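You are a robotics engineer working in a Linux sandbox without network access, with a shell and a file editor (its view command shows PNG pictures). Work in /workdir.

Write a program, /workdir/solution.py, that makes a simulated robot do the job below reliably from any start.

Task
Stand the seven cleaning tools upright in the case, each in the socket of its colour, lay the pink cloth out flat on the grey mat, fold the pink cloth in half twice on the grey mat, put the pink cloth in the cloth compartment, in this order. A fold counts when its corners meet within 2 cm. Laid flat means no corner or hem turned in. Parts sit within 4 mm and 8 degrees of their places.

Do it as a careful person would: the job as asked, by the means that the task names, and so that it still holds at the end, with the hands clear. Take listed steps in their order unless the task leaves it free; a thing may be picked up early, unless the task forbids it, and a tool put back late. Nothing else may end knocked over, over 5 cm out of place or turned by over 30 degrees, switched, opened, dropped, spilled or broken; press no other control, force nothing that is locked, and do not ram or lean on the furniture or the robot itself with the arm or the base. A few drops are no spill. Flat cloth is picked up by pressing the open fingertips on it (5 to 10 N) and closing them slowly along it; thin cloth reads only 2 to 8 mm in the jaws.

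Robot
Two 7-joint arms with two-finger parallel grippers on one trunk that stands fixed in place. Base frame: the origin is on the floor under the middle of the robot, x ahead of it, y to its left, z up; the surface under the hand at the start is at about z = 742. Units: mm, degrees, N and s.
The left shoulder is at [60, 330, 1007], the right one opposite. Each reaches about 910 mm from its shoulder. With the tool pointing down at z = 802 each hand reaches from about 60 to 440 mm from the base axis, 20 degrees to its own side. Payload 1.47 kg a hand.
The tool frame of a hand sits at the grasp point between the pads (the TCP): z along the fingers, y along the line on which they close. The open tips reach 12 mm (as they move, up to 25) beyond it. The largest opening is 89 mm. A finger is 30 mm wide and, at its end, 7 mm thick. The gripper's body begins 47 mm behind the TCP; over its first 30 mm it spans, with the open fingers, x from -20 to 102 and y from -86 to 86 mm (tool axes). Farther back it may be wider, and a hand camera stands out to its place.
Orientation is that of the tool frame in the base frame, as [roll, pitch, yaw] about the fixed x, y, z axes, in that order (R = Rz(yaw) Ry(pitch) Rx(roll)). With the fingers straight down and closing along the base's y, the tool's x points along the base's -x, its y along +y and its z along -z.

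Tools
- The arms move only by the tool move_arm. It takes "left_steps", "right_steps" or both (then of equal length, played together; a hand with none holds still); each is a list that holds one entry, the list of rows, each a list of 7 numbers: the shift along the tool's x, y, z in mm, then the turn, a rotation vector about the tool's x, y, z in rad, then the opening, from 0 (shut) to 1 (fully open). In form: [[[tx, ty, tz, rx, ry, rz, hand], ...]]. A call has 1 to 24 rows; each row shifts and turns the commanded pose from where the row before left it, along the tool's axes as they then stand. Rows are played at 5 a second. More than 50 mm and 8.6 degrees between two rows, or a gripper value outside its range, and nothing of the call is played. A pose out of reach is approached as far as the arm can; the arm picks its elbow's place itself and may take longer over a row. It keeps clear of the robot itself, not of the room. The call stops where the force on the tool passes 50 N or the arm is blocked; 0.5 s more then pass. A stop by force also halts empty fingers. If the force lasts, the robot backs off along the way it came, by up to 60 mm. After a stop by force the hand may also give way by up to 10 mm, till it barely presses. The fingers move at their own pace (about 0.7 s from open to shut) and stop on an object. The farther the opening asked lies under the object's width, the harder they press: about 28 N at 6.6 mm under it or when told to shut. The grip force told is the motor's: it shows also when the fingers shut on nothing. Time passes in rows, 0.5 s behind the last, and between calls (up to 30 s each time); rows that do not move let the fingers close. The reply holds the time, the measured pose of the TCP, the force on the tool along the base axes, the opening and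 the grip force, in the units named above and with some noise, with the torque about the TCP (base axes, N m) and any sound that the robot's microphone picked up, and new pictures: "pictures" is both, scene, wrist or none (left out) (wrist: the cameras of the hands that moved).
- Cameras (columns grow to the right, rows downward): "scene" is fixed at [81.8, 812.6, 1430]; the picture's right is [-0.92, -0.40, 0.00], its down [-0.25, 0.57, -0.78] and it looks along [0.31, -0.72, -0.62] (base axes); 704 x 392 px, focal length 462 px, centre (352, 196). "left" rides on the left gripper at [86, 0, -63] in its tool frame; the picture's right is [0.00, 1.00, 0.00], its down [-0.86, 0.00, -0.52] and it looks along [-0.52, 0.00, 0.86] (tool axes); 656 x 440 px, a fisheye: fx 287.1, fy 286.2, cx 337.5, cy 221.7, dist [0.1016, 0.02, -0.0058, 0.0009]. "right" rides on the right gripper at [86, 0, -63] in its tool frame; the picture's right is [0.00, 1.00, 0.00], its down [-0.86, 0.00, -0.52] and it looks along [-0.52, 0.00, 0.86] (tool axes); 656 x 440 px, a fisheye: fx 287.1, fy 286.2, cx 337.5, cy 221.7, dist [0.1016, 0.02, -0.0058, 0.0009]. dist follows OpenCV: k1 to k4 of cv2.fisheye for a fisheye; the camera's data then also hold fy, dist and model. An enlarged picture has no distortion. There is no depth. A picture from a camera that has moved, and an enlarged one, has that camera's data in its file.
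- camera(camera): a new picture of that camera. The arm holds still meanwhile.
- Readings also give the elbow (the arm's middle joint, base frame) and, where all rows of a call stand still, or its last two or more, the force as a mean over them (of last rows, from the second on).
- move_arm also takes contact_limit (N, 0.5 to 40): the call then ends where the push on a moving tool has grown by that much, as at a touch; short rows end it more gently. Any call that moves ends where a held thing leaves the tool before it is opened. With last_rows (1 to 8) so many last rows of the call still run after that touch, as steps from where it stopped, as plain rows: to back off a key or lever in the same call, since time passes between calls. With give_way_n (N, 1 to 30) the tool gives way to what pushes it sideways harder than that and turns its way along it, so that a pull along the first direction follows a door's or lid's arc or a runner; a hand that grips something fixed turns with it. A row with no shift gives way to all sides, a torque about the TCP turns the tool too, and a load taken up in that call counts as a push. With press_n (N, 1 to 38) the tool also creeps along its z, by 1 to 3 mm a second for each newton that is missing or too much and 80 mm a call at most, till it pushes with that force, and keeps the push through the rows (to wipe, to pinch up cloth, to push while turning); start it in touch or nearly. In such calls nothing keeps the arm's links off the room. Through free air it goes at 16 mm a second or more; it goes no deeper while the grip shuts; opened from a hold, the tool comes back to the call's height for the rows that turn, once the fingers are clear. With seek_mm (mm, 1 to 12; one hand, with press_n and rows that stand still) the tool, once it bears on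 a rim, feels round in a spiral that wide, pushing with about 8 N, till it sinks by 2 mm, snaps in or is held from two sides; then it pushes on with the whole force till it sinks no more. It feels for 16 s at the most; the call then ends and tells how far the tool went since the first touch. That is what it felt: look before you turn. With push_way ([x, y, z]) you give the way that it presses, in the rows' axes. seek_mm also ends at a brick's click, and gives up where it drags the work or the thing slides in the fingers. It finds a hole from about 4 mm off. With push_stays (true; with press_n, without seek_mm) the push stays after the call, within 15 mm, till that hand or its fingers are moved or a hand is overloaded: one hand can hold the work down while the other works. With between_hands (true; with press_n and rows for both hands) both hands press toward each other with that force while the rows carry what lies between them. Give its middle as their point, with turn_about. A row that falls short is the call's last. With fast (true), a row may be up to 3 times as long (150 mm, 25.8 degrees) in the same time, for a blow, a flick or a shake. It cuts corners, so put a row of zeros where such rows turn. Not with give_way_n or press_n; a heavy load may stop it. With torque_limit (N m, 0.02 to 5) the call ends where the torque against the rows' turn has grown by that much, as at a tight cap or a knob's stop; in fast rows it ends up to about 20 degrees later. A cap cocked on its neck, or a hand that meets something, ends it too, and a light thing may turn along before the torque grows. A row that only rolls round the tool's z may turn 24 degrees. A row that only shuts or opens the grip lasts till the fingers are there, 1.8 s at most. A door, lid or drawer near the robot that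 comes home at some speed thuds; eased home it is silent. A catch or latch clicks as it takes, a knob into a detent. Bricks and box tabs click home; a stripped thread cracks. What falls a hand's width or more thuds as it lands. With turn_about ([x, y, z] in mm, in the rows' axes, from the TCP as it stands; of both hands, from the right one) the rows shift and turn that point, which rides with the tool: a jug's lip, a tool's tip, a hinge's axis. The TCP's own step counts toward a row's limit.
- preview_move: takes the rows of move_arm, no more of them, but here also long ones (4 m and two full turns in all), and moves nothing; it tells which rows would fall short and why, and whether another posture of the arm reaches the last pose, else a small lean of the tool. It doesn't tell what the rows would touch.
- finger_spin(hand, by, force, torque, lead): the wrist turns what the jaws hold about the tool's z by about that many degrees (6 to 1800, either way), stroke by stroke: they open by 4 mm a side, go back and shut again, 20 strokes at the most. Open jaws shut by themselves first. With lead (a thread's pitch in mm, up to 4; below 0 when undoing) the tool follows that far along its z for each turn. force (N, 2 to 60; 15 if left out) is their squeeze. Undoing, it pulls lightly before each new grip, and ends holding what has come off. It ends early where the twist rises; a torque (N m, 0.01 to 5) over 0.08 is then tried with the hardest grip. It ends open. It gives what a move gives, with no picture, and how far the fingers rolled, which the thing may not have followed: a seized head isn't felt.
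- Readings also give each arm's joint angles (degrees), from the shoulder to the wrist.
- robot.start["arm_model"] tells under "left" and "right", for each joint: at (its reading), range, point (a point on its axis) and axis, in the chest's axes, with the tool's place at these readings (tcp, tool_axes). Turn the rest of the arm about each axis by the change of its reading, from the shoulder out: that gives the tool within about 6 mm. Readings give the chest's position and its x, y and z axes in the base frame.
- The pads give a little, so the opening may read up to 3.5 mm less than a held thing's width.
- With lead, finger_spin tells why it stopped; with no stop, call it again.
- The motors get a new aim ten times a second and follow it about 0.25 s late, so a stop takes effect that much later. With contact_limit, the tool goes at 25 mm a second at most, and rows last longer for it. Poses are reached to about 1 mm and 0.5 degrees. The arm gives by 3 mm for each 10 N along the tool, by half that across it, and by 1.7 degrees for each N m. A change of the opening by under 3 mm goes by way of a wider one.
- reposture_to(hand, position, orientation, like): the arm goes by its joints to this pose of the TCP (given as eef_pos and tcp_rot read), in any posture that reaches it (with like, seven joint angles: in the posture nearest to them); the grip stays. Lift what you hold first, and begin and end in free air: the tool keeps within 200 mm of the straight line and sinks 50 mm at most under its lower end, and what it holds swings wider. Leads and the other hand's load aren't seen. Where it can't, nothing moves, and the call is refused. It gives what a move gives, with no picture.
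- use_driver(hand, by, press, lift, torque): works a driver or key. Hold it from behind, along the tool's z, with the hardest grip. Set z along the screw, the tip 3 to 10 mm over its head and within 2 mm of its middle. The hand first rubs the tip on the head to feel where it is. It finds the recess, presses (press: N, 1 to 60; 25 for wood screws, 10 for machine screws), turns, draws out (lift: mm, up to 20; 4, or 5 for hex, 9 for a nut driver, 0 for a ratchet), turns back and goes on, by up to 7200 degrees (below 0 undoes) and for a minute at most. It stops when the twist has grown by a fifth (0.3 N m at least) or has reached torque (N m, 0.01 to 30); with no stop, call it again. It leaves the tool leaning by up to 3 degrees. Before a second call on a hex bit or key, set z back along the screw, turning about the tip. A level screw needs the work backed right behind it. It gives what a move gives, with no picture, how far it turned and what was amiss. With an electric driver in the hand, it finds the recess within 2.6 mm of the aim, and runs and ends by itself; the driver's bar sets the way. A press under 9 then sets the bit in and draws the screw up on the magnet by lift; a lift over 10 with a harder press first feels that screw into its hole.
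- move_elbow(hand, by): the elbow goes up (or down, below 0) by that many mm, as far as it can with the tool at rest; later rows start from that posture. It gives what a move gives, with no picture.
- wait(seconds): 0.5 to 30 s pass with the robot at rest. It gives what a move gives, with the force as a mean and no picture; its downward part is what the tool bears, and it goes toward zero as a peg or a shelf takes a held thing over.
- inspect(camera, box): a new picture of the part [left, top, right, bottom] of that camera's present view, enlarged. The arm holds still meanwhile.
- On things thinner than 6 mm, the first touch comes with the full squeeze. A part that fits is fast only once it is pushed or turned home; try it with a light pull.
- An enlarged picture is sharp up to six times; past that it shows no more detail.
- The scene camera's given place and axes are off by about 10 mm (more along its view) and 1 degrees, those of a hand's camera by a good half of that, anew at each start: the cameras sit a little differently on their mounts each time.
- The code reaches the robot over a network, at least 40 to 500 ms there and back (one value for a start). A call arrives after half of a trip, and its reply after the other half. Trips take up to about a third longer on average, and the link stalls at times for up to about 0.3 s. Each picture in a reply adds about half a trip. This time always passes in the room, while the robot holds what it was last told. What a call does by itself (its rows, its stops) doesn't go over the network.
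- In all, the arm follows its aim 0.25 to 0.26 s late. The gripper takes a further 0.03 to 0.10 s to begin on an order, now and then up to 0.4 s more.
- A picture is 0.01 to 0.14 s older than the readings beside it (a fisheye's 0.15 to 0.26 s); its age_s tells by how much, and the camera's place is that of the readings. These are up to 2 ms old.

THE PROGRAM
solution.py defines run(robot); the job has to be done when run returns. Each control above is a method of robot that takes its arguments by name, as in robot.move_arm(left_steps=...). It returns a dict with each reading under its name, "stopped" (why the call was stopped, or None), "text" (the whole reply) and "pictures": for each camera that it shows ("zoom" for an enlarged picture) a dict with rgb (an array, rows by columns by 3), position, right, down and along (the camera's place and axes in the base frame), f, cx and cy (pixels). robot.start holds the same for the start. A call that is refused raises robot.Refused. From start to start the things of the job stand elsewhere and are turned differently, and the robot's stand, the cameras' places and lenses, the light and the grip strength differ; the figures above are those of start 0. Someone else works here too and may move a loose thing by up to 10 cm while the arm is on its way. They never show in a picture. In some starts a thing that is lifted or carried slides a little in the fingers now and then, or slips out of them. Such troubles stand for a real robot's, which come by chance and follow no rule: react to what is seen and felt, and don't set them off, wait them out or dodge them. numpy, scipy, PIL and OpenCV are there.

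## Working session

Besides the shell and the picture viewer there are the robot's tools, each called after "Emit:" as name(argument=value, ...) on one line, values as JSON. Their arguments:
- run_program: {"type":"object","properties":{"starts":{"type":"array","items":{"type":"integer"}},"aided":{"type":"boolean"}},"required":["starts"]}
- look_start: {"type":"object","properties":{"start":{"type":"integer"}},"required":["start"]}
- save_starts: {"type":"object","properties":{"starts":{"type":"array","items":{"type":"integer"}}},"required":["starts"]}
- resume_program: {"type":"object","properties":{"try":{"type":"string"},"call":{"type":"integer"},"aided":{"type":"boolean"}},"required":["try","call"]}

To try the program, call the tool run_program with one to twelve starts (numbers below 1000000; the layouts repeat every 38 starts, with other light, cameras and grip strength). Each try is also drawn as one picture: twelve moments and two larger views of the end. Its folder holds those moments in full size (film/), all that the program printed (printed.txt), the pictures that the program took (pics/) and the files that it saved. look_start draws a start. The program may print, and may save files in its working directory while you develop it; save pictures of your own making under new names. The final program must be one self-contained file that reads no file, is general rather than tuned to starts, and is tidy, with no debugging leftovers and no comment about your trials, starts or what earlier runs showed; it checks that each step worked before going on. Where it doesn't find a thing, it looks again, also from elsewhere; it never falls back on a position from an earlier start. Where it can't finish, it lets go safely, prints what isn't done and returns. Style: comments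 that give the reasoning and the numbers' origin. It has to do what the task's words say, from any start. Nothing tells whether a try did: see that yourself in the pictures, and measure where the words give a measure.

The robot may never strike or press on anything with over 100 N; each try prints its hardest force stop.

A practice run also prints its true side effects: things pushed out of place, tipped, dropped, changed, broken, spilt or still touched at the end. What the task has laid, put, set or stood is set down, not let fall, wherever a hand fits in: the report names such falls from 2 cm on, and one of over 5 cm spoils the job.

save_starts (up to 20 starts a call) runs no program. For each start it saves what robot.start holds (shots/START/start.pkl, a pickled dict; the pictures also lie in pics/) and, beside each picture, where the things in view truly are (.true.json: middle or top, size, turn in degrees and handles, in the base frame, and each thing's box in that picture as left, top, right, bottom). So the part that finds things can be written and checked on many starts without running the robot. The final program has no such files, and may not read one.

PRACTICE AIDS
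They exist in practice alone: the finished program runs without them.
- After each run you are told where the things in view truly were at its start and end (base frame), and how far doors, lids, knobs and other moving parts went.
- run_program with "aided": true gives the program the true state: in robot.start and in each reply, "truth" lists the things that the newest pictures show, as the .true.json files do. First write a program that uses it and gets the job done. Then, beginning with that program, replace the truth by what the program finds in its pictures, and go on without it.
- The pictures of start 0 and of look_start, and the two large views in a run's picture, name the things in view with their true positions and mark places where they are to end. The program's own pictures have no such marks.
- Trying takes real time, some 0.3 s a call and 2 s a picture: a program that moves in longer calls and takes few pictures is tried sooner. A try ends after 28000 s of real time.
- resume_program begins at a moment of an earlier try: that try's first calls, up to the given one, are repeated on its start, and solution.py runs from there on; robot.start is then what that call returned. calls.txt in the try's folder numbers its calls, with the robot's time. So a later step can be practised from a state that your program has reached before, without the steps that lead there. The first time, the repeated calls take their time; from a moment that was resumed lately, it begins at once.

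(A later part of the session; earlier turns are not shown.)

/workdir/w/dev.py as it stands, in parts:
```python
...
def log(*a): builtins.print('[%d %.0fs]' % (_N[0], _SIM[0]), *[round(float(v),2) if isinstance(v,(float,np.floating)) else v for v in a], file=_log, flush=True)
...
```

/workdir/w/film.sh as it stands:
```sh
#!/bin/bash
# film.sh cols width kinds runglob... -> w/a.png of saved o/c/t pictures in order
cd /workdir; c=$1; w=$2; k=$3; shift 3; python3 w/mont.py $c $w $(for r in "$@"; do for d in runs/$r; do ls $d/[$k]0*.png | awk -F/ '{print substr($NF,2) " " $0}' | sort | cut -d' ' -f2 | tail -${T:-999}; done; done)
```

Emit:
run_program(starts=[1,4,7,9,22,24,27,34,18], aided=true)

```text
start 1: the program ran to its end; ended at 368 s after 177 calls; force stops 0; side effects: none; picture: runs/058_start1/film.png
truly, at the start (base frame, mm): black kit case middle [655.0, 244.0, 755.0], turned -17.0 degrees; blue screen spray middle [418.0, 184.0, 788.0], turned -10.0 degrees; red air duster middle [422.0, 253.0, 792.0], turned 133.0 degrees; purple dropper bottle middle [390.0, 127.0, 779.0], turned -93.0 degrees; yellow keyboard brush middle [484.0, 425.0, 783.0], turned -102.0 degrees; green gel pot middle [546.0, 432.0, 768.0], turned 121.0 degrees; orange swab tube middle [404.0, 461.0, 782.0], turned -68.0 degrees; teal lens pen middle [373.0, 388.0, 778.0], turned 64.0 degrees; pink cloth middle [525.0, -115.0, 762.0], its own corners [[452.0, -50.0, 761.0], [508.0, -105.0, 743.0], [482.0, -160.0, 745.0], [592.0, -44.0, 743.0]], 28% lying open; grey mat top [560.0, -105.0, 742.0], turned -90.0 degrees; cloth compartment top [707.0, 227.0, 746.0], turned -17.0 degrees
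truly, at the end (base frame, mm): black kit case middle [655.0, 244.0, 755.0], turned -17.0 degrees; blue screen spray middle [418.0, 184.0, 788.0], turned -10.0 degrees; red air duster middle [422.0, 253.0, 792.0], turned 133.0 degrees; purple dropper bottle middle [390.0, 127.0, 779.0], turned -93.0 degrees; yellow keyboard brush middle [484.0, 425.0, 783.0], turned -102.0 degrees; green gel pot middle [546.0, 432.0, 768.0], turned 121.0 degrees; orange swab tube middle [404.0, 461.0, 782.0], turned -68.0 degrees; teal lens pen middle [373.0, 388.0, 778.0], turned 64.0 degrees; pink cloth middle [533.0, -116.0, 761.0], its own corners [[586.0, -115.0, 774.0], [552.0, -172.0, 780.0], [617.0, -102.0, 743.0], [540.0, -70.0, 755.0]], 20% lying open; grey mat top [560.0, -105.0, 742.0], turned -90.0 degrees; cloth compartment top [707.0, 227.0, 746.0], turned -17.0 degrees

start 4: the program ran to its end; ended at 348 s after 187 calls; force stops 0; side effects: kit cloth is still touched; picture: runs/058_start4/film.png
truly, at the start (base frame, mm): black kit case middle [718.0, 302.0, 755.0], turned 44.0 degrees; blue screen spray middle [492.0, 196.0, 788.0], turned 156.0 degrees; red air duster middle [598.0, 531.0, 792.0], turned 18.0 degrees; purple dropper bottle middle [480.0, 323.0, 779.0], turned -3.0 degrees; yellow keyboard brush middle [434.0, 333.0, 783.0], turned -75.0 degrees; green gel pot middle [496.0, 499.0, 768.0], turned 178.0 degrees; orange swab tube middle [497.0, 370.0, 782.0], turned 173.0 degrees; teal lens pen middle [446.0, 446.0, 778.0], turned 94.0 degrees; pink cloth middle [662.0, -2.0, 762.0], its own corners [[577.0, 43.0, 750.0], [634.0, -9.0, 743.0], [624.0, -56.0, 754.0], [714.0, 90.0, 743.0]], 24% lying open; grey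 mat top [610.0, -55.0, 742.0], turned -90.0 degrees; cloth compartment top [757.0, 340.0, 746.0], turned 44.0 degrees
truly, at the end (base frame, mm): black kit case middle [718.0, 302.0, 755.0], turned 44.0 degrees; blue screen spray middle [492.0, 196.0, 788.0], turned 156.0 degrees; red air duster middle [598.0, 531.0, 792.0], turned 18.0 degrees; purple dropper bottle middle [480.0, 323.0, 779.0], turned -3.0 degrees; yellow keyboard brush middle [434.0, 333.0, 783.0], turned -75.0 degrees; green gel pot middle [496.0, 499.0, 768.0], turned 178.0 degrees; orange swab tube middle [497.0, 370.0, 782.0], turned 173.0 degrees; teal lens pen middle [446.0, 446.0, 778.0], turned 94.0 degrees; pink cloth middle [609.0, -115.0, 789.0], its own corners [[672.0, -246.0, 884.0], [634.0, -110.0, 743.0], [593.0, 64.0, 744.0], [584.0, -105.0, 743.0]], 30% lying open; grey mat top [610.0, -55.0, 742.0], turned -90.0 degrees; cloth compartment top [757.0, 340.0, 746.0], turned 44.0 degrees; light switch rocker middle [936.0, -230.0, 1143.0], turned to 7.0 degrees (shut -7.0, open 7.0)
truly, parts that move: light switch rocker turns from -7 (shut) to 7 (open) degrees: 7 at the start, 7 to 7 on the way, 7 at the end

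start 7: the program ran to its end; ended at 369 s after 178 calls; force stops 0; side effects: none; picture: runs/058_start7/film.png
truly, at the start (base frame, mm): black kit case middle [618.0, 244.0, 755.0], turned -94.0 degrees; blue screen spray middle [405.0, 447.0, 788.0], turned 42.0 degrees; red air duster middle [441.0, 161.0, 792.0], turned -107.0 degrees; purple dropper bottle middle [427.0, 94.0, 779.0], turned -81.0 degrees; yellow keyboard brush middle [385.0, 283.0, 783.0], turned -88.0 degrees; green gel pot middle [462.0, 235.0, 768.0], turned 141.0 degrees; orange swab tube middle [383.0, 205.0, 782.0], turned 174.0 degrees; teal lens pen middle [472.0, 94.0, 778.0], turned 41.0 degrees; pink cloth middle [587.0, -113.0, 760.0], its own corners [[494.0, -69.0, 757.0], [564.0, -99.0, 743.0], [570.0, -166.0, 765.0], [652.0, -12.0, 743.0]], 32% lying open; grey mat top [560.0, -155.0, 742.0], turned -90.0 degrees; cloth compartment top [615.0, 189.0, 746.0], turned -94.0 degrees
truly, at the end (base frame, mm): black kit case middle [618.0, 244.0, 755.0], turned -94.0 degrees; blue screen spray middle [405.0, 447.0, 788.0], turned 42.0 degrees; red air duster middle [441.0, 161.0, 792.0], turned -107.0 degrees; purple dropper bottle middle [427.0, 94.0, 779.0], turned -81.0 degrees; yellow keyboard brush middle [385.0, 283.0, 783.0], turned -88.0 degrees; green gel pot middle [462.0, 235.0, 768.0], turned 141.0 degrees; orange swab tube middle [383.0, 205.0, 782.0], turned 174.0 degrees; teal lens pen middle [472.0, 94.0, 778.0], turned 41.0 degrees; pink cloth middle [541.0, -154.0, 745.0], its own corners [[666.0, -8.0, 749.0], [402.0, -31.0, 745.0], [417.0, -297.0, 743.0], [684.0, -277.0, 743.0]], 92% lying open; grey mat top [560.0, -155.0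, 742.0], turned -90.0 degrees; cloth compartment top [615.0, 189.0, 746.0], turned -94.0 degrees; light switch rocker middle [886.0, -330.0, 1143.0], turned to 7.0 degrees (shut -7.0, open 7.0)
truly, parts that move: light switch rocker turns from -7 (shut) to 7 (open) degrees: 7 at the start, 7 to 7 on the way, 7 at the end

start 9: the program ran to its end; ended at 368 s after 196 calls; force stops 0; side effects: none; picture: runs/058_start9/film.png
truly, at the start (base frame, mm): black kit case middle [580.0, 220.0, 755.0], turned -75.0 degrees; blue screen spray middle [399.0, 236.0, 788.0], turned -19.0 degrees; red air duster middle [461.0, 443.0, 792.0], turned 116.0 degrees; purple dropper bottle middle [333.0, 117.0, 779.0], turned -136.0 degrees; yellow keyboard brush middle [421.0, 291.0, 783.0], turned -114.0 degrees; green gel pot middle [369.0, 367.0, 768.0], turned 124.0 degrees; orange swab tube middle [402.0, 175.0, 782.0], turned 165.0 degrees; teal lens pen middle [400.0, 84.0, 778.0], turned 121.0 degrees; pink cloth middle [501.0, -100.0, 762.0], its own corners [[445.0, -28.0, 758.0], [492.0, -93.0, 743.0], [451.0, -143.0, 754.0], [560.0, -18.0, 743.0]], 26% lying open; grey mat top [510.0, -155.0, 742.0], turned -90.0 degrees; cloth compartment top [595.0, 167.0, 746.0], turned -75.0 degrees
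truly, at the end (base frame, mm): black kit case middle [580.0, 220.0, 755.0], turned -75.0 degrees; blue screen spray middle [399.0, 236.0, 788.0], turned -19.0 degrees; red air duster middle [461.0, 443.0, 792.0], turned 116.0 degrees; purple dropper bottle middle [333.0, 117.0, 779.0], turned -136.0 degrees; yellow keyboard brush middle [421.0, 291.0, 783.0], turned -114.0 degrees; green gel pot middle [369.0, 367.0, 768.0], turned 124.0 degrees; orange swab tube middle [402.0, 175.0, 782.0], turned 165.0 degrees; teal lens pen middle [400.0, 84.0, 778.0], turned 121.0 degrees; pink cloth middle [586.0, -173.0, 749.0], its own corners [[603.0, 5.0, 743.0], [577.0, -146.0, 743.0], [593.0, -309.0, 744.0], [461.0, -208.0, 743.0]], 45% lying open; grey mat top [510.0, -155.0, 742.0], turned -90.0 degrees; cloth compartment top [595.0, 167.0, 746.0], turned -75.0 degrees; light switch rocker middle [836.0, -330.0, 1143.0], turned to 7.0 degrees (shut -7.0, open 7.0)
truly, parts that move: light switch rocker turns from -7 (shut) to 7 (open) degrees: 7 at the start, 7 to 7 on the way, 7 at the end

start 22: the program ran to its end; ended at 346 s after 192 calls; force stops 0; side effects: kit cloth is still touched; picture: runs/058_start22/film.png
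truly, at the start (base frame, mm): black kit case middle [748.0, 220.0, 755.0], turned 12.0 degrees; blue screen spray middle [466.0, 206.0, 788.0], turned -58.0 degrees; red air duster middle [613.0, 378.0, 792.0], turned 85.0 degrees; purple dropper bottle middle [470.0, 378.0, 779.0], turned 137.0 degrees; yellow keyboard brush middle [520.0, 229.0, 783.0], turned -53.0 degrees; green gel pot middle [457.0, 457.0, 768.0], turned 148.0 degrees; orange swab tube middle [481.0, 85.0, 782.0], turned -151.0 degrees; teal lens pen middle [554.0, 402.0, 778.0], turned -142.0 degrees; pink cloth middle [583.0, -103.0, 762.0], its own corners [[494.0, -73.0, 752.0], [556.0, -118.0, 743.0], [572.0, -158.0, 754.0], [605.0, 0.0, 743.0]], 25% lying open; grey mat top [610.0, -155.0, 742.0], turned -90.0 degrees; cloth compartment top [802.0, 232.0, 746.0], turned 12.0 degrees
truly, at the end (base frame, mm): black kit case middle [748.0, 220.0, 755.0], turned 12.0 degrees; blue screen spray middle [466.0, 206.0, 788.0], turned -58.0 degrees; red air duster middle [613.0, 378.0, 792.0], turned 85.0 degrees; purple dropper bottle middle [470.0, 378.0, 779.0], turned 137.0 degrees; yellow keyboard brush middle [520.0, 229.0, 783.0], turned -53.0 degrees; green gel pot middle [457.0, 457.0, 768.0], turned 148.0 degrees; orange swab tube middle [499.0, 45.0, 753.0], turned -160.0 degrees; teal lens pen middle [554.0, 402.0, 778.0], turned -142.0 degrees; pink cloth middle [547.0, -189.0, 757.0], its own corners [[621.0, -240.0, 748.0], [583.0, -161.0, 763.0], [532.0, -141.0, 745.0], [427.0, -171.0, 743.0]], 29% lying open; grey mat top [610.0, -155.0, 742.0], turned -90.0 degrees; cloth compartment top [802.0, 232.0, 746.0], turned 12.0 degrees; teal t-shirt middle [438.0, 836.0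, 784.0], its own corners (two of the hem, then the upper outer ends) [[345.0, 828.0, 744.0], [449.0, 855.0, 742.0], [358.0, 708.0, 752.0], [370.0, 896.0, 741.0]], the middle of its top edge [549.0, 804.0, 744.0], 12% lying open
truly, parts that move: light switch rocker turns from -7 (shut) to 7 (open) degrees: 7 at the start, 7 to 7 on the way, 7 at the end

start 24: the program ran to its end; ended at 396 s after 201 calls; force stops 0; side effects: none; picture: runs/058_start24/film.png
truly, at the start (base frame, mm): black kit case middle [729.0, 246.0, 755.0], turned -18.0 degrees; blue screen spray middle [514.0, 88.0, 788.0], turned 170.0 degrees; red air duster middle [454.0, 445.0, 792.0], turned -135.0 degrees; purple dropper bottle middle [462.0, 77.0, 779.0], turned 58.0 degrees; yellow keyboard brush middle [505.0, 336.0, 783.0], turned -68.0 degrees; green gel pot middle [517.0, 400.0, 768.0], turned 171.0 degrees; orange swab tube middle [626.0, 81.0, 782.0], turned -95.0 degrees; teal lens pen middle [489.0, 277.0, 778.0], turned -99.0 degrees; pink cloth middle [620.0, -102.0, 761.0], its own corners [[538.0, -55.0, 760.0], [597.0, -94.0, 743.0], [589.0, -167.0, 757.0], [664.0, -20.0, 743.0]], 26% lying open; grey mat top [610.0, -155.0, 742.0], turned -90.0 degrees; cloth compartment top [781.0, 229.0, 746.0], turned -18.0 degrees
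truly, at the end (base frame, mm): black kit case middle [729.0, 246.0, 755.0], turned -18.0 degrees; blue screen spray middle [514.0, 88.0, 788.0], turned 170.0 degrees; red air duster middle [454.0, 445.0, 792.0], turned -135.0 degrees; purple dropper bottle middle [503.0, 52.0, 753.0], turned 34.0 degrees; yellow keyboard brush middle [505.0, 336.0, 783.0], turned -68.0 degrees; green gel pot middle [517.0, 400.0, 768.0], turned 171.0 degrees; orange swab tube middle [626.0, 81.0, 782.0], turned -95.0 degrees; teal lens pen middle [489.0, 277.0, 778.0], turned -99.0 degrees; pink cloth middle [574.0, -136.0, 758.0], its own corners [[587.0, -139.0, 744.0], [579.0, -168.0, 777.0], [588.0, -223.0, 743.0], [458.0, -156.0, 743.0]], 24% lying open; grey mat top [610.0, -155.0, 742.0], turned -90.0 degrees; cloth compartment top [781.0, 229.0, 746.0], turned -18.0 degrees; light switch rocker middle [936.0, -330.0, 1143.0], turned to 7.0 degrees (shut -7.0, open 7.0)
truly, parts that move: light switch rocker turns from -7 (shut) to 7 (open) degrees: 7 at the start, 7 to 7 on the way, 7 at the end

start 27: the program ran to its end; ended at 360 s after 176 calls; force stops 0; side effects: none; picture: runs/058_start27/film.png
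truly, at the start (base frame, mm): black kit case middle [733.0, 371.0, 755.0], turned 97.0 degrees; blue screen spray middle [535.0, 478.0, 788.0], turned 108.0 degrees; red air duster middle [572.0, 226.0, 792.0], turned -95.0 degrees; purple dropper bottle middle [572.0, 314.0, 779.0], turned -171.0 degrees; yellow keyboard brush middle [520.0, 380.0, 783.0], turned -73.0 degrees; green gel pot middle [506.0, 314.0, 768.0], turned 175.0 degrees; orange swab tube middle [476.0, 245.0, 782.0], turned 89.0 degrees; teal lens pen middle [514.0, 164.0, 778.0], turned -9.0 degrees; pink cloth middle [589.0, -171.0, 765.0], its own corners [[535.0, -96.0, 760.0], [574.0, -154.0, 743.0], [561.0, -210.0, 744.0], [644.0, -94.0, 743.0]], 26% lying open; grey mat top [610.0, -105.0, 742.0], turned -90.0 degrees; cloth compartment top [726.0, 425.0, 746.0], turned 97.0 degrees
truly, at the end (base frame, mm): black kit case middle [733.0, 371.0, 755.0], turned 97.0 degrees; blue screen spray middle [535.0, 478.0, 788.0], turned 108.0 degrees; red air duster middle [572.0, 226.0, 792.0], turned -95.0 degrees; purple dropper bottle middle [572.0, 314.0, 779.0], turned -171.0 degrees; yellow keyboard brush middle [520.0, 380.0, 783.0], turned -73.0 degrees; green gel pot middle [506.0, 314.0, 768.0], turned 175.0 degrees; orange swab tube middle [476.0, 245.0, 782.0], turned 89.0 degrees; teal lens pen middle [514.0, 164.0, 778.0], turned -9.0 degrees; pink cloth middle [596.0, -96.0, 745.0], its own corners [[722.0, -231.0, 745.0], [726.0, 21.0, 746.0], [466.0, 39.0, 745.0], [469.0, -232.0, 755.0]], 92% lying open; grey mat top [610.0, -105.0, 742.0], turned -90.0 degrees; cloth compartment top [726.0, 425.0, 746.0], turned 97.0 degrees

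start 34: the program ran to its end; ended at 349 s after 176 calls; force stops 0; side effects: none; picture: runs/058_start34/film.png
truly, at the start (base frame, mm): black kit case middle [567.0, 186.0, 755.0], turned 16.0 degrees; blue screen spray middle [556.0, 417.0, 788.0], turned -69.0 degrees; red air duster middle [351.0, 394.0, 792.0], turned -154.0 degrees; purple dropper bottle middle [362.0, 148.0, 779.0], turned -159.0 degrees; yellow keyboard brush middle [412.0, 353.0, 783.0], turned -110.0 degrees; green gel pot middle [449.0, 433.0, 768.0], turned 152.0 degrees; orange swab tube middle [311.0, 117.0, 782.0], turned -117.0 degrees; teal lens pen middle [321.0, 238.0, 778.0], turned 50.0 degrees; pink cloth middle [526.0, -104.0, 762.0], its own corners [[477.0, -30.0, 753.0], [516.0, -92.0, 743.0], [469.0, -133.0, 754.0], [602.0, -35.0, 743.0]], 26% lying open; grey mat top [510.0, -155.0, 742.0], turned -90.0 degrees; cloth compartment top [619.0, 201.0, 746.0], turned 16.0 degrees
truly, at the end (base frame, mm): black kit case middle [567.0, 186.0, 755.0], turned 16.0 degrees; blue screen spray middle [556.0, 417.0, 788.0], turned -69.0 degrees; red air duster middle [351.0, 394.0, 792.0], turned -154.0 degrees; purple dropper bottle middle [362.0, 148.0, 779.0], turned -159.0 degrees; yellow keyboard brush middle [412.0, 353.0, 783.0], turned -110.0 degrees; green gel pot middle [449.0, 433.0, 768.0], turned 152.0 degrees; orange swab tube middle [311.0, 117.0, 782.0], turned -117.0 degrees; teal lens pen middle [321.0, 238.0, 778.0], turned 50.0 degrees; pink cloth middle [531.0, -145.0, 745.0], its own corners [[616.0, -271.0, 743.0], [640.0, -5.0, 743.0], [402.0, -8.0, 743.0], [407.0, -281.0, 743.0]], 86% lying open; grey mat top [510.0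, -155.0, 742.0], turned -90.0 degrees; cloth compartment top [619.0, 201.0, 746.0], turned 16.0 degrees; teal t-shirt middle [339.0, 836.0, 784.0], its own corners (two of the hem, then the upper outer ends) [[245.0, 828.0, 744.0], [349.0, 855.0, 742.0], [258.0, 708.0, 752.0], [270.0, 896.0, 741.0]], the middle of its top edge [449.0, 804.0, 744.0], 12% lying open; light switch rocker middle [836.0, -330.0, 1143.0], turned to 7.0 degrees (shut -7.0, open 7.0)
truly, parts that move: light switch rocker turns from -7 (shut) to 7 (open) degrees: 7 at the start, 7 to 7 on the way, 7 at the end

start 18: the program ran to its end; ended at 387 s after 218 calls; force stops 0; side effects: none; picture: runs/058_start18/film.png
truly, at the start (base frame, mm): black kit case middle [525.0, 218.0, 755.0], turned 71.0 degrees; blue screen spray middle [293.0, 159.0, 788.0], turned -6.0 degrees; red air duster middle [344.0, 415.0, 792.0], turned 170.0 degrees; purple dropper bottle middle [294.0, 208.0, 779.0], turned 97.0 degrees; yellow keyboard brush middle [309.0, 326.0, 783.0], turned -118.0 degrees; green gel pot middle [270.0, 461.0, 768.0], turned -163.0 degrees; orange swab tube middle [327.0, 72.0, 782.0], turned -122.0 degrees; teal lens pen middle [406.0, 438.0, 778.0], turned -164.0 degrees; pink cloth middle [442.0, -214.0, 762.0], its own corners [[364.0, -175.0, 756.0], [420.0, -201.0, 743.0], [410.0, -270.0, 766.0], [460.0, -118.0, 743.0]], 26% lying open; grey mat top [410.0, -155.0, 742.0], turned -90.0 degrees; cloth compartment top [544.0, 270.0, 746.0], turned 71.0 degrees
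truly, at the end (base frame, mm): black kit case middle [525.0, 218.0, 755.0], turned 71.0 degrees; blue screen spray middle [293.0, 159.0, 788.0], turned -6.0 degrees; red air duster middle [344.0, 415.0, 792.0], turned 170.0 degrees; purple dropper bottle middle [294.0, 208.0, 779.0], turned 97.0 degrees; yellow keyboard brush middle [309.0, 326.0, 783.0], turned -118.0 degrees; green gel pot middle [270.0, 461.0, 768.0], turned -163.0 degrees; orange swab tube middle [286.0, 72.0, 752.0], turned -90.0 degrees; teal lens pen middle [406.0, 438.0, 778.0], turned -164.0 degrees; pink cloth middle [424.0, -150.0, 746.0], its own corners [[361.0, -17.0, 743.0], [345.0, -281.0, 743.0], [550.0, -284.0, 743.0], [542.0, -15.0, 762.0]], 78% lying open; grey mat top [410.0, -155.0, 742.0], turned -90.0 degrees; cloth compartment top [544.0, 270.0, 746.0], turned 71.0 degrees; teal t-shirt middle [238.0, 836.0, 784.0], its own corners (two of the hem, then the upper outer ends) [[145.0, 828.0, 744.0], [249.0, 855.0, 742.0], [158.0, 708.0, 752.0], [170.0, 896.0, 741.0]], the middle of its top edge [349.0, 804.0, 744.0], 12% lying open
```

```bash
cd /workdir && cat > w/js.sh <<'EOF'
#!/bin/bash
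# js.sh NNN 'extra regex' : one compact block per try
cd /workdir; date
for d in runs/$1*; do echo "== ${d#runs/}"; grep -E "PRINT|FOLDED|STOWED|TIME|Trace|Error${2:+|$2}" $d/log.txt | sed -E 's/J\[[^]]*\]//g; s/np.float64//g; s/array//g; s/([0-9]\.[0-9]{2})[0-9]+/\1/g; s/([0-9]{2})\.[0-9]*/\1/g; s/\.0?([], ])/\1/g; s/ +/ /g; s/, /,/g; s/\[ /[/g; s/ \]/]/g; s/ [0-9]+s\]/]/; s/PRINT //; s/left/L/g; s/right/R/g' | cut -c1-${W:-150}; done
EOF
chmod +x w/js.sh; w/js.sh 058 'flat\?|folded\?|bare|anchor|taut'
```

```text
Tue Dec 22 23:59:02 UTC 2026
== 058_start1
[56] folded? 2 [75 149 215 166] [2.7 15 17 22]
[56] folded? 1 [75 149 215 166] [2.7 15 17 22]
[56] flat? 0.28 [75 149 215 166] [2.7 15 17 22] 0 True
[69] anchor R 1 [546 -53]
[107] Setback: the second hand found no place on the cloth
[117] folded? 2 [136 125 140 121] [19 13 12 11]
[117] folded? 1 [136 125 140 121] [19 13 12 11]
[117] flat? 0.22 [136 125 140 121] [19 13 12 11] 0 True
[130] anchor R -1 [604 -178]
[167] Setback: the second hand found no place on the cloth
[177] folded? 2 [164 128 143 78] [10 15 13 4.3]
[177] folded? 1 [164 128 143 78] [10 15 13 4.3]
[177] flat? 0.2 [164 128 143 78] [10 15 13 4.3] 0 True
[177] TIME
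== 058_start18
[58] folded? 2 [179 196 149 85] [13 12 27 9.6]
[58] folded? 1 [179 196 149 85] [13 12 27 9.6]
[58] flat? 0.26 [179 196 149 85] [13 12 27 9.6] 0 True
[71] anchor R -1 [500 -144]
[102] taut 300 289
[123] taut 245 213
[136] folded? 2 [258 266 262 277] [3.1 0.6 0.4 4.4]
[136] folded? 1 [258 266 262 277] [3.1 0.6 0.4 4.4]
[136] flat? 0.94 [258 266 262 277] [3.1 0.6 0.4 4.4] 0 True
[164] taut 234 234
[177] folded? 2 [247 279 262 275] [5.4 3 3.9 3.1]
[177] folded? 1 [247 279 262 275] [5.4 3 3.9 3.1]
[177] flat? 0.94 [247 279 262 275] [5.4 3 3.9 3.1] 0 True
[204] taut 221 239
[218] folded? 2 [224 271 218 277] [1.9 0.2 4.8 3.5]
[218] folded? 1 [224 271 218 277] [1.9 0.2 4.8 3.5]
[218] flat? 0.81 [224 271 218 277] [1.9 0.2 4.8 3.5] 0 True
[218] TIME
== 058_start22
[57] folded? 2 [153 206 179 64] [13 6.6 26 5.1]
[57] folded? 1 [153 206 179 64] [13 6.6 26 5.1]
[57] flat? 0.26 [153 206 179 64] [13 6.6 26 5.1] 0 True
[71] anchor R 1 [571 -32]
[112] Setback: the cloth is no longer where it was
[124] folded? 2 [238 59 225 139] [1.1 1.6 2.4 38]
[124] folded? 1 [238 59 225 139] [1.1 1.6 2.4 38]
[124] flat? 0.31 [238 59 225 139] [1.1 1.6 2.4 38] 0 False
[137] anchor R 1 [416 -155]
[158] Setback: the cloth is no longer where it was
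[170] folded? 2 [153 144 236 121] [20 11 19 4.6]
[170] folded? 1 [153 144 236 121] [20 11 19 4.6]
[170] flat? 0.32 [153 144 236 121] [20 11 19 4.6] 0 False
[183] anchor R -1 [605 -250]
[192] TIME
== 058_start24
[59] folded? 2 [110 180 193 112] [5.3 15 8.8 14]
[59] folded? 1 [110 180 193 112] [5.3 15 8.8 14]
[59] flat? 0.27 [110 180 193 112] [5.3 15 8.8 14] 0 True
[73] anchor R 1 [619 -33]
[104] taut 300 257
[126] taut 245 211
[140] folded? 2 [202 222 238 236] [2.1 4.3 2.1 5.5]
[140] folded? 1 [202 222 238 236] [2.1 4.3 2.1 5.5]
[140] flat? 0.68 [202 222 238 236] [2.1 4.3 2.1 5.5] 0 True
[153] anchor R 1 [664 -25]
[190] Setback: stopped in row 10 (L hand): the held thing L the tool; the commanded pose is now the measured one
[201] folded? 2 [56 148 172 179] [5.9 6.2 16 23]
[201] folded? 1 [56 148 172 179] [5.9 6.2 16 23]
[201] flat? 0.23 [56 148 172 179] [5.9 6.2 16 23] 0 True
[201] TIME
== 058_start27
[57] folded? 2 [161 78 162 199] [10 16 3.4 30]
[57] folded? 1 [161 78 162 199] [10 16 3.4 30]
[57] flat? 0.27 [161 78 162 199] [10 16 3.4 30] 0 True
[71] anchor R 1 [603 -113]
[102] taut 300 277
[123] taut 245 242
[136] folded? 2 [232 273 271 275] [1.4 0.9 2.4 1.6]
[136] folded? 1 [232 273 271 275] [1.4 0.9 2.4 1.6]
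[136] flat? 0.91 [232 273 271 275] [1.4 0.9 2.4 1.6] 0 True
[163] taut 230 234
[176] folded? 2 [252 283 250 275] [3.3 4.6 0.8 5.2]
[176] folded? 1 [252 283 250 275] [3.3 4.6 0.8 5.2]
[176] flat? 0.93 [252 283 250 275] [3.3 4.6 0.8 5.2] 0 True
[176] TIME
== 058_start34
[57] folded? 2 [179 110 128 184] [7.6 12 17 30]
[57] folded? 1 [179 110 128 184] [7.6 12 17 30]
[57] flat? 0.26 [179 110 128 184] [7.6 12 17 30] 0 True
[70] anchor R 1 [559 -45]
[102] taut 300 276
[123] taut 245 214
[136] folded? 2 [226 277 258 270] [12 0.2 4 0.7]
[136] folded? 1 [226 277 258 270] [12 0.2 4 0.7]
[136] flat? 0.88 [226 277 258 270] [12 0.2 4 0.7] 0 True
[163] taut 233 238
[176] folded? 2 [213 287 258 272] [6.7 0.8 3.5 3.4]
[176] folded? 1 [213 287 258 272] [6.7 0.8 3.5 3.4]
[176] flat? 0.87 [213 287 258 272] [6.7 0.8 3.5 3.4] 0 True
[176] TIME
== 058_start4
[57] folded? 2 [113 137 187 134] [20 7.6 15 3.2]
[57] folded? 1 [113 137 187 134] [20 7.6 15 3.2]
[57] flat? 0.26 [113 137 187 134] [20 7.6 15 3.2] 0 True
[70] anchor L 1 [673 65]
[122] taut 300 283
[143] taut 245 216
[156] folded? 2 [279 260 243 279] [5.1 9.7 5.1 4.2]
[156] folded? 1 [279 260 243 279] [5.1 9.7 5.1 4.2]
[156] flat? 0.93 [279 260 243 279] [5.1 9.7 5.1 4.2] 0 True
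[169] anchor R 1 [472 58]
[187] TIME
== 058_start7
[57] folded? 2 [164 81 198 207] [15 12 1.7 17]
[57] folded? 1 [164 81 198 207] [15 12 1.7 17]
[57] flat? 0.33 [164 81 198 207] [15 12 1.7 17] 0 True
[71] anchor R 1 [611 -31]
[102] taut 300 308
[124] taut 245 240
[137] folded? 2 [270 278 257 278] [3 0.2 0.2 2.9]
[137] folded? 1 [270 278 257 278] [3 0.2 0.2 2.9]
[137] flat? 0.98 [270 278 257 278] [3 0.2 0.2 2.9] 0 True
[164] taut 237 251
[178] folded? 2 [266 268 257 266] [6.8 4.2 0.2 3.1]
[178] folded? 1 [266 268 257 266] [6.8 4.2 0.2 3.1]
[178] flat? 0.93 [266 268 257 266] [6.8 4.2 0.2 3.1] 0 True
[178] TIME
== 058_start9
[57] folded? 2 [159 205 166 60] [17 9.1 29 17]
[57] folded? 1 [159 205 166 60] [17 9.1 29 17]
[57] flat? 0.26 [159 205 166 60] [17 9.1 29 17] 0 True
[70] anchor R 1 [520 -40]
[101] taut 300 276
[124] taut 245 204
[137] folded? 2 [277 329 125 68] [3.1 30 3.4 5.8]
[137] folded? 1 [277 329 125 68] [3.1 30 3.4 5.8]
[137] flat? 0.41 [277 329 125 68] [3.1 30 3.4 5.8] 0 True
[150] anchor R 1 [375 -98]
[180] taut 300 296
[196] folded? 2 [222 192 159 275] [6.5 0.9 7 11]
[196] folded? 1 [222 192 159 275] [6.5 0.9 7 11]
[196] flat? 0.46 [222 192 159 275] [6.5 0.9 7 11] 0 False
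[196] TIME
```

```bash
cd /workdir; python3 w/mont.py 4 450 runs/058_start18/o0{136,177,218}.png runs/058_start4/o0156.png runs/058_start27/o0{136,176}.png runs/058_start34/o0{136,176}.png runs/058_start7/o0{137,178}.png runs/058_start24/o0140.png runs/058_start9/o0137.png
```

```text
(no output)
```

View /workdir/w/a.png

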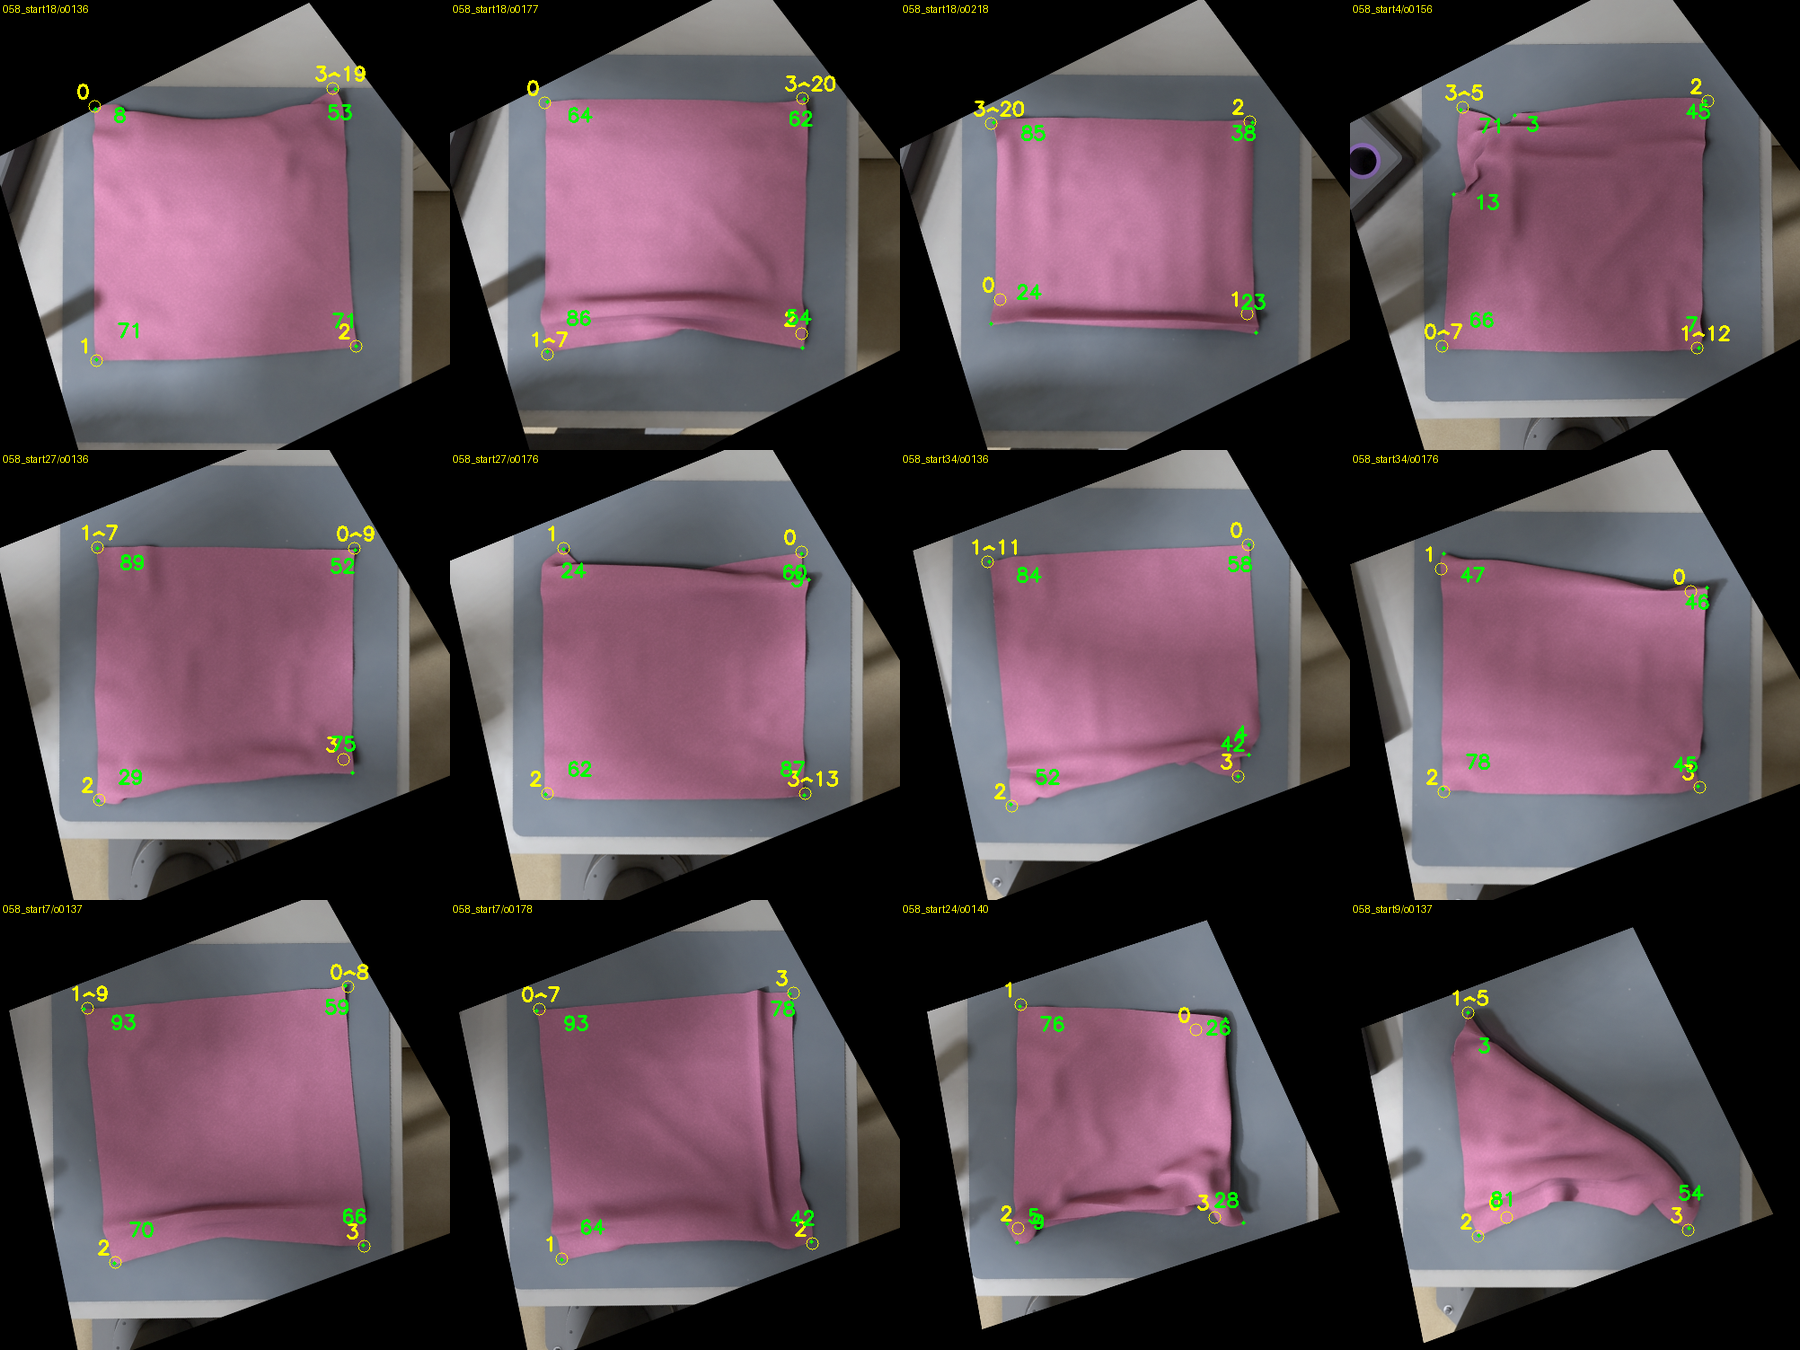

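```bash
cd /workdir && ls runs/058_start{1,9,22,24}/*.png | grep -v film | sed 's/runs.058_start//' | tr '\n' ' '; for s in 1 9 22 24; do echo; grep -E "far |apex|pinched" runs/058_start$s/log.txt | sed -E 's/np.float64//g; s/array//g; s/([0-9]{2})\.[0-9]*/\1/g; s/ +/ /g; s/, /,/g; s/\[ /[/g' | cut -c1-150; done;  w/film.sh 8 240 ocs '058_start9' '058_start24' '058_start1'
```

```text
1/o0056.png 1/o0060.png 1/o0087.png 1/o0097.png 1/o0106.png 1/o0117.png 1/o0121.png 1/o0148.png 1/o0157.png 1/o0166.png 1/o0177.png 1/s0082.png 1/s0092.png 1/s0101.png 1/s0143.png 1/s0152.png 1/s0161.png 22/o0057.png 22/o0061.png 22/o0090.png 22/o0099.png 22/o0108.png 22/o0124.png 22/o0128.png 22/o0154.png 22/o0170.png 22/o0174.png 22/s0085.png 22/s0094.png 22/s0103.png 22/s0149.png 24/o0059.png 24/o0063.png 24/o0092.png 24/o0113.png 24/o0140.png 24/o0144.png 24/o0170.png 24/o0179.png 24/o0201.png 24/s0087.png 24/s0105.png 24/s0127.png 24/s0165.png 24/s0174.png 9/o0057.png 9/o0061.png 9/o0088.png 9/o0111.png 9/o0137.png 9/o0141.png 9/o0167.png 9/o0189.png 9/o0196.png 9/s0083.png 9/s0102.png 9/s0125.png 9/s0162.png 9/s0181.png 
[78 144s] pinched r 5.9 corner [26 31 20]
[87 166s] far [((0.38),([254,7.7]),([82,144]))] []
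[97 192s] far [((0.4),([250,-30]),([80 ,68]))] []
[106 216s] far [] []
[139 276s] pinched r 5.1 corner [22 1.3 -3.4]
[148 297s] far [((0.38),([71,40]),([17,18]))] []
[157 320s] far [] []
[166 344s] far [((0.26),([82,45]),([14,94]))] [(1.02),(-0.05)]

[79 135s] pinched r 2.3 corner [-7. -35 16]
[88 157s] far [((0.8),([267,-72]),([71,54]))] [(-0.75),(-0.17)]
[97 179s] pinched l 2.6 corner [-21 -14 22]
[111 205s] apex 0.59 217 [1. 0.1] 0.05
[111 205s] apex 0.54 278 [-0.2 1. ] 1.06
[111 205s] apex 0.5 39 [0.8 0.7] 0.13
[111 205s] apex 0.41 193 [1. 0.1] 1.46
[111 205s] apex 0.38 12 [-0.6 0.8] 0.08
[111 205s] apex 0.37 284 [0.9 0.1] 1.16
[120 222s] pinched l 3.7 corner [-28 12 -3.9]
[159 290s] pinched r 2.3 corner [-22 -8.6 25]
[167 310s] far [((0.59),([274,77]),([21,179]))] [(-0.47),(-0.5)]
[176 327s] pinched l 2.7 corner [-33 8.7 7.2]
[189 354s] apex 0.77 193 [1. 0.1] 0.07
[189 354s] apex 0.42 315 [0.7 0.8] 0.12
[189 354s] apex 0.36 39 [0.4 0.8] 0.66
[189 354s] apex 0.22 302 [-0.3 0.9] 1.14

[80 134s] pinched r 2.8 corner [-20 -12 23]
[90 156s] far [] []
[99 178s] far [] []
[108 200s] far [((0.65),([114,24]),([44 ,111])),((0.06),([119,80]),([9.5,20]))] [(0.41),(-0.57),(0.11),(0.4)]
[146 266s] pinched r 2.7 corner [35 8.8 36]
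[154 286s] far [((0.66),([210,-65]),([155 ,198])),((0.2),([210,99]),([180,10])),((0.15),([218 ,86]),([11,18]))] [(-0.61),(-0.63)]
[192 346s] pinched r 2.5 corner [24 -19 17]

[83 137s] pinched r 3.3 corner [2.7 -16 27]
[92 159s] far [((0.66),([234,-82]),([42,196])),((0.51),([242,-41]),([21 ,41]))] [(-0.56),(-0.28)]
[101 182s] pinched l 2.5 corner [-11 -48 24]
[113 208s] apex 0.81 165 [1. -0.1] 0.54
[113 208s] apex 0.75 227 [1. 0.1] 0.06
[113 208s] apex 0.39 296 [0.9 0.3] 0.37
[113 208s] apex 0.23 13 [1. 0.2] 0.86
[113 208s] apex 0.22 14 [-0.4 0.8] 0.21
[122 230s] pinched l 3.1 corner [-28 10 18]
[162 303s] pinched r 2.3 corner [21 20 18]
[170 323s] far [((0.26),([273,-31]),([105,106]))] []
[179 346s] far [((0.73),([276,-87]),([168 ,53]))] [(-0.48)]
[188 364s] pinched l 6.7 corner [-19 -19 21]
```

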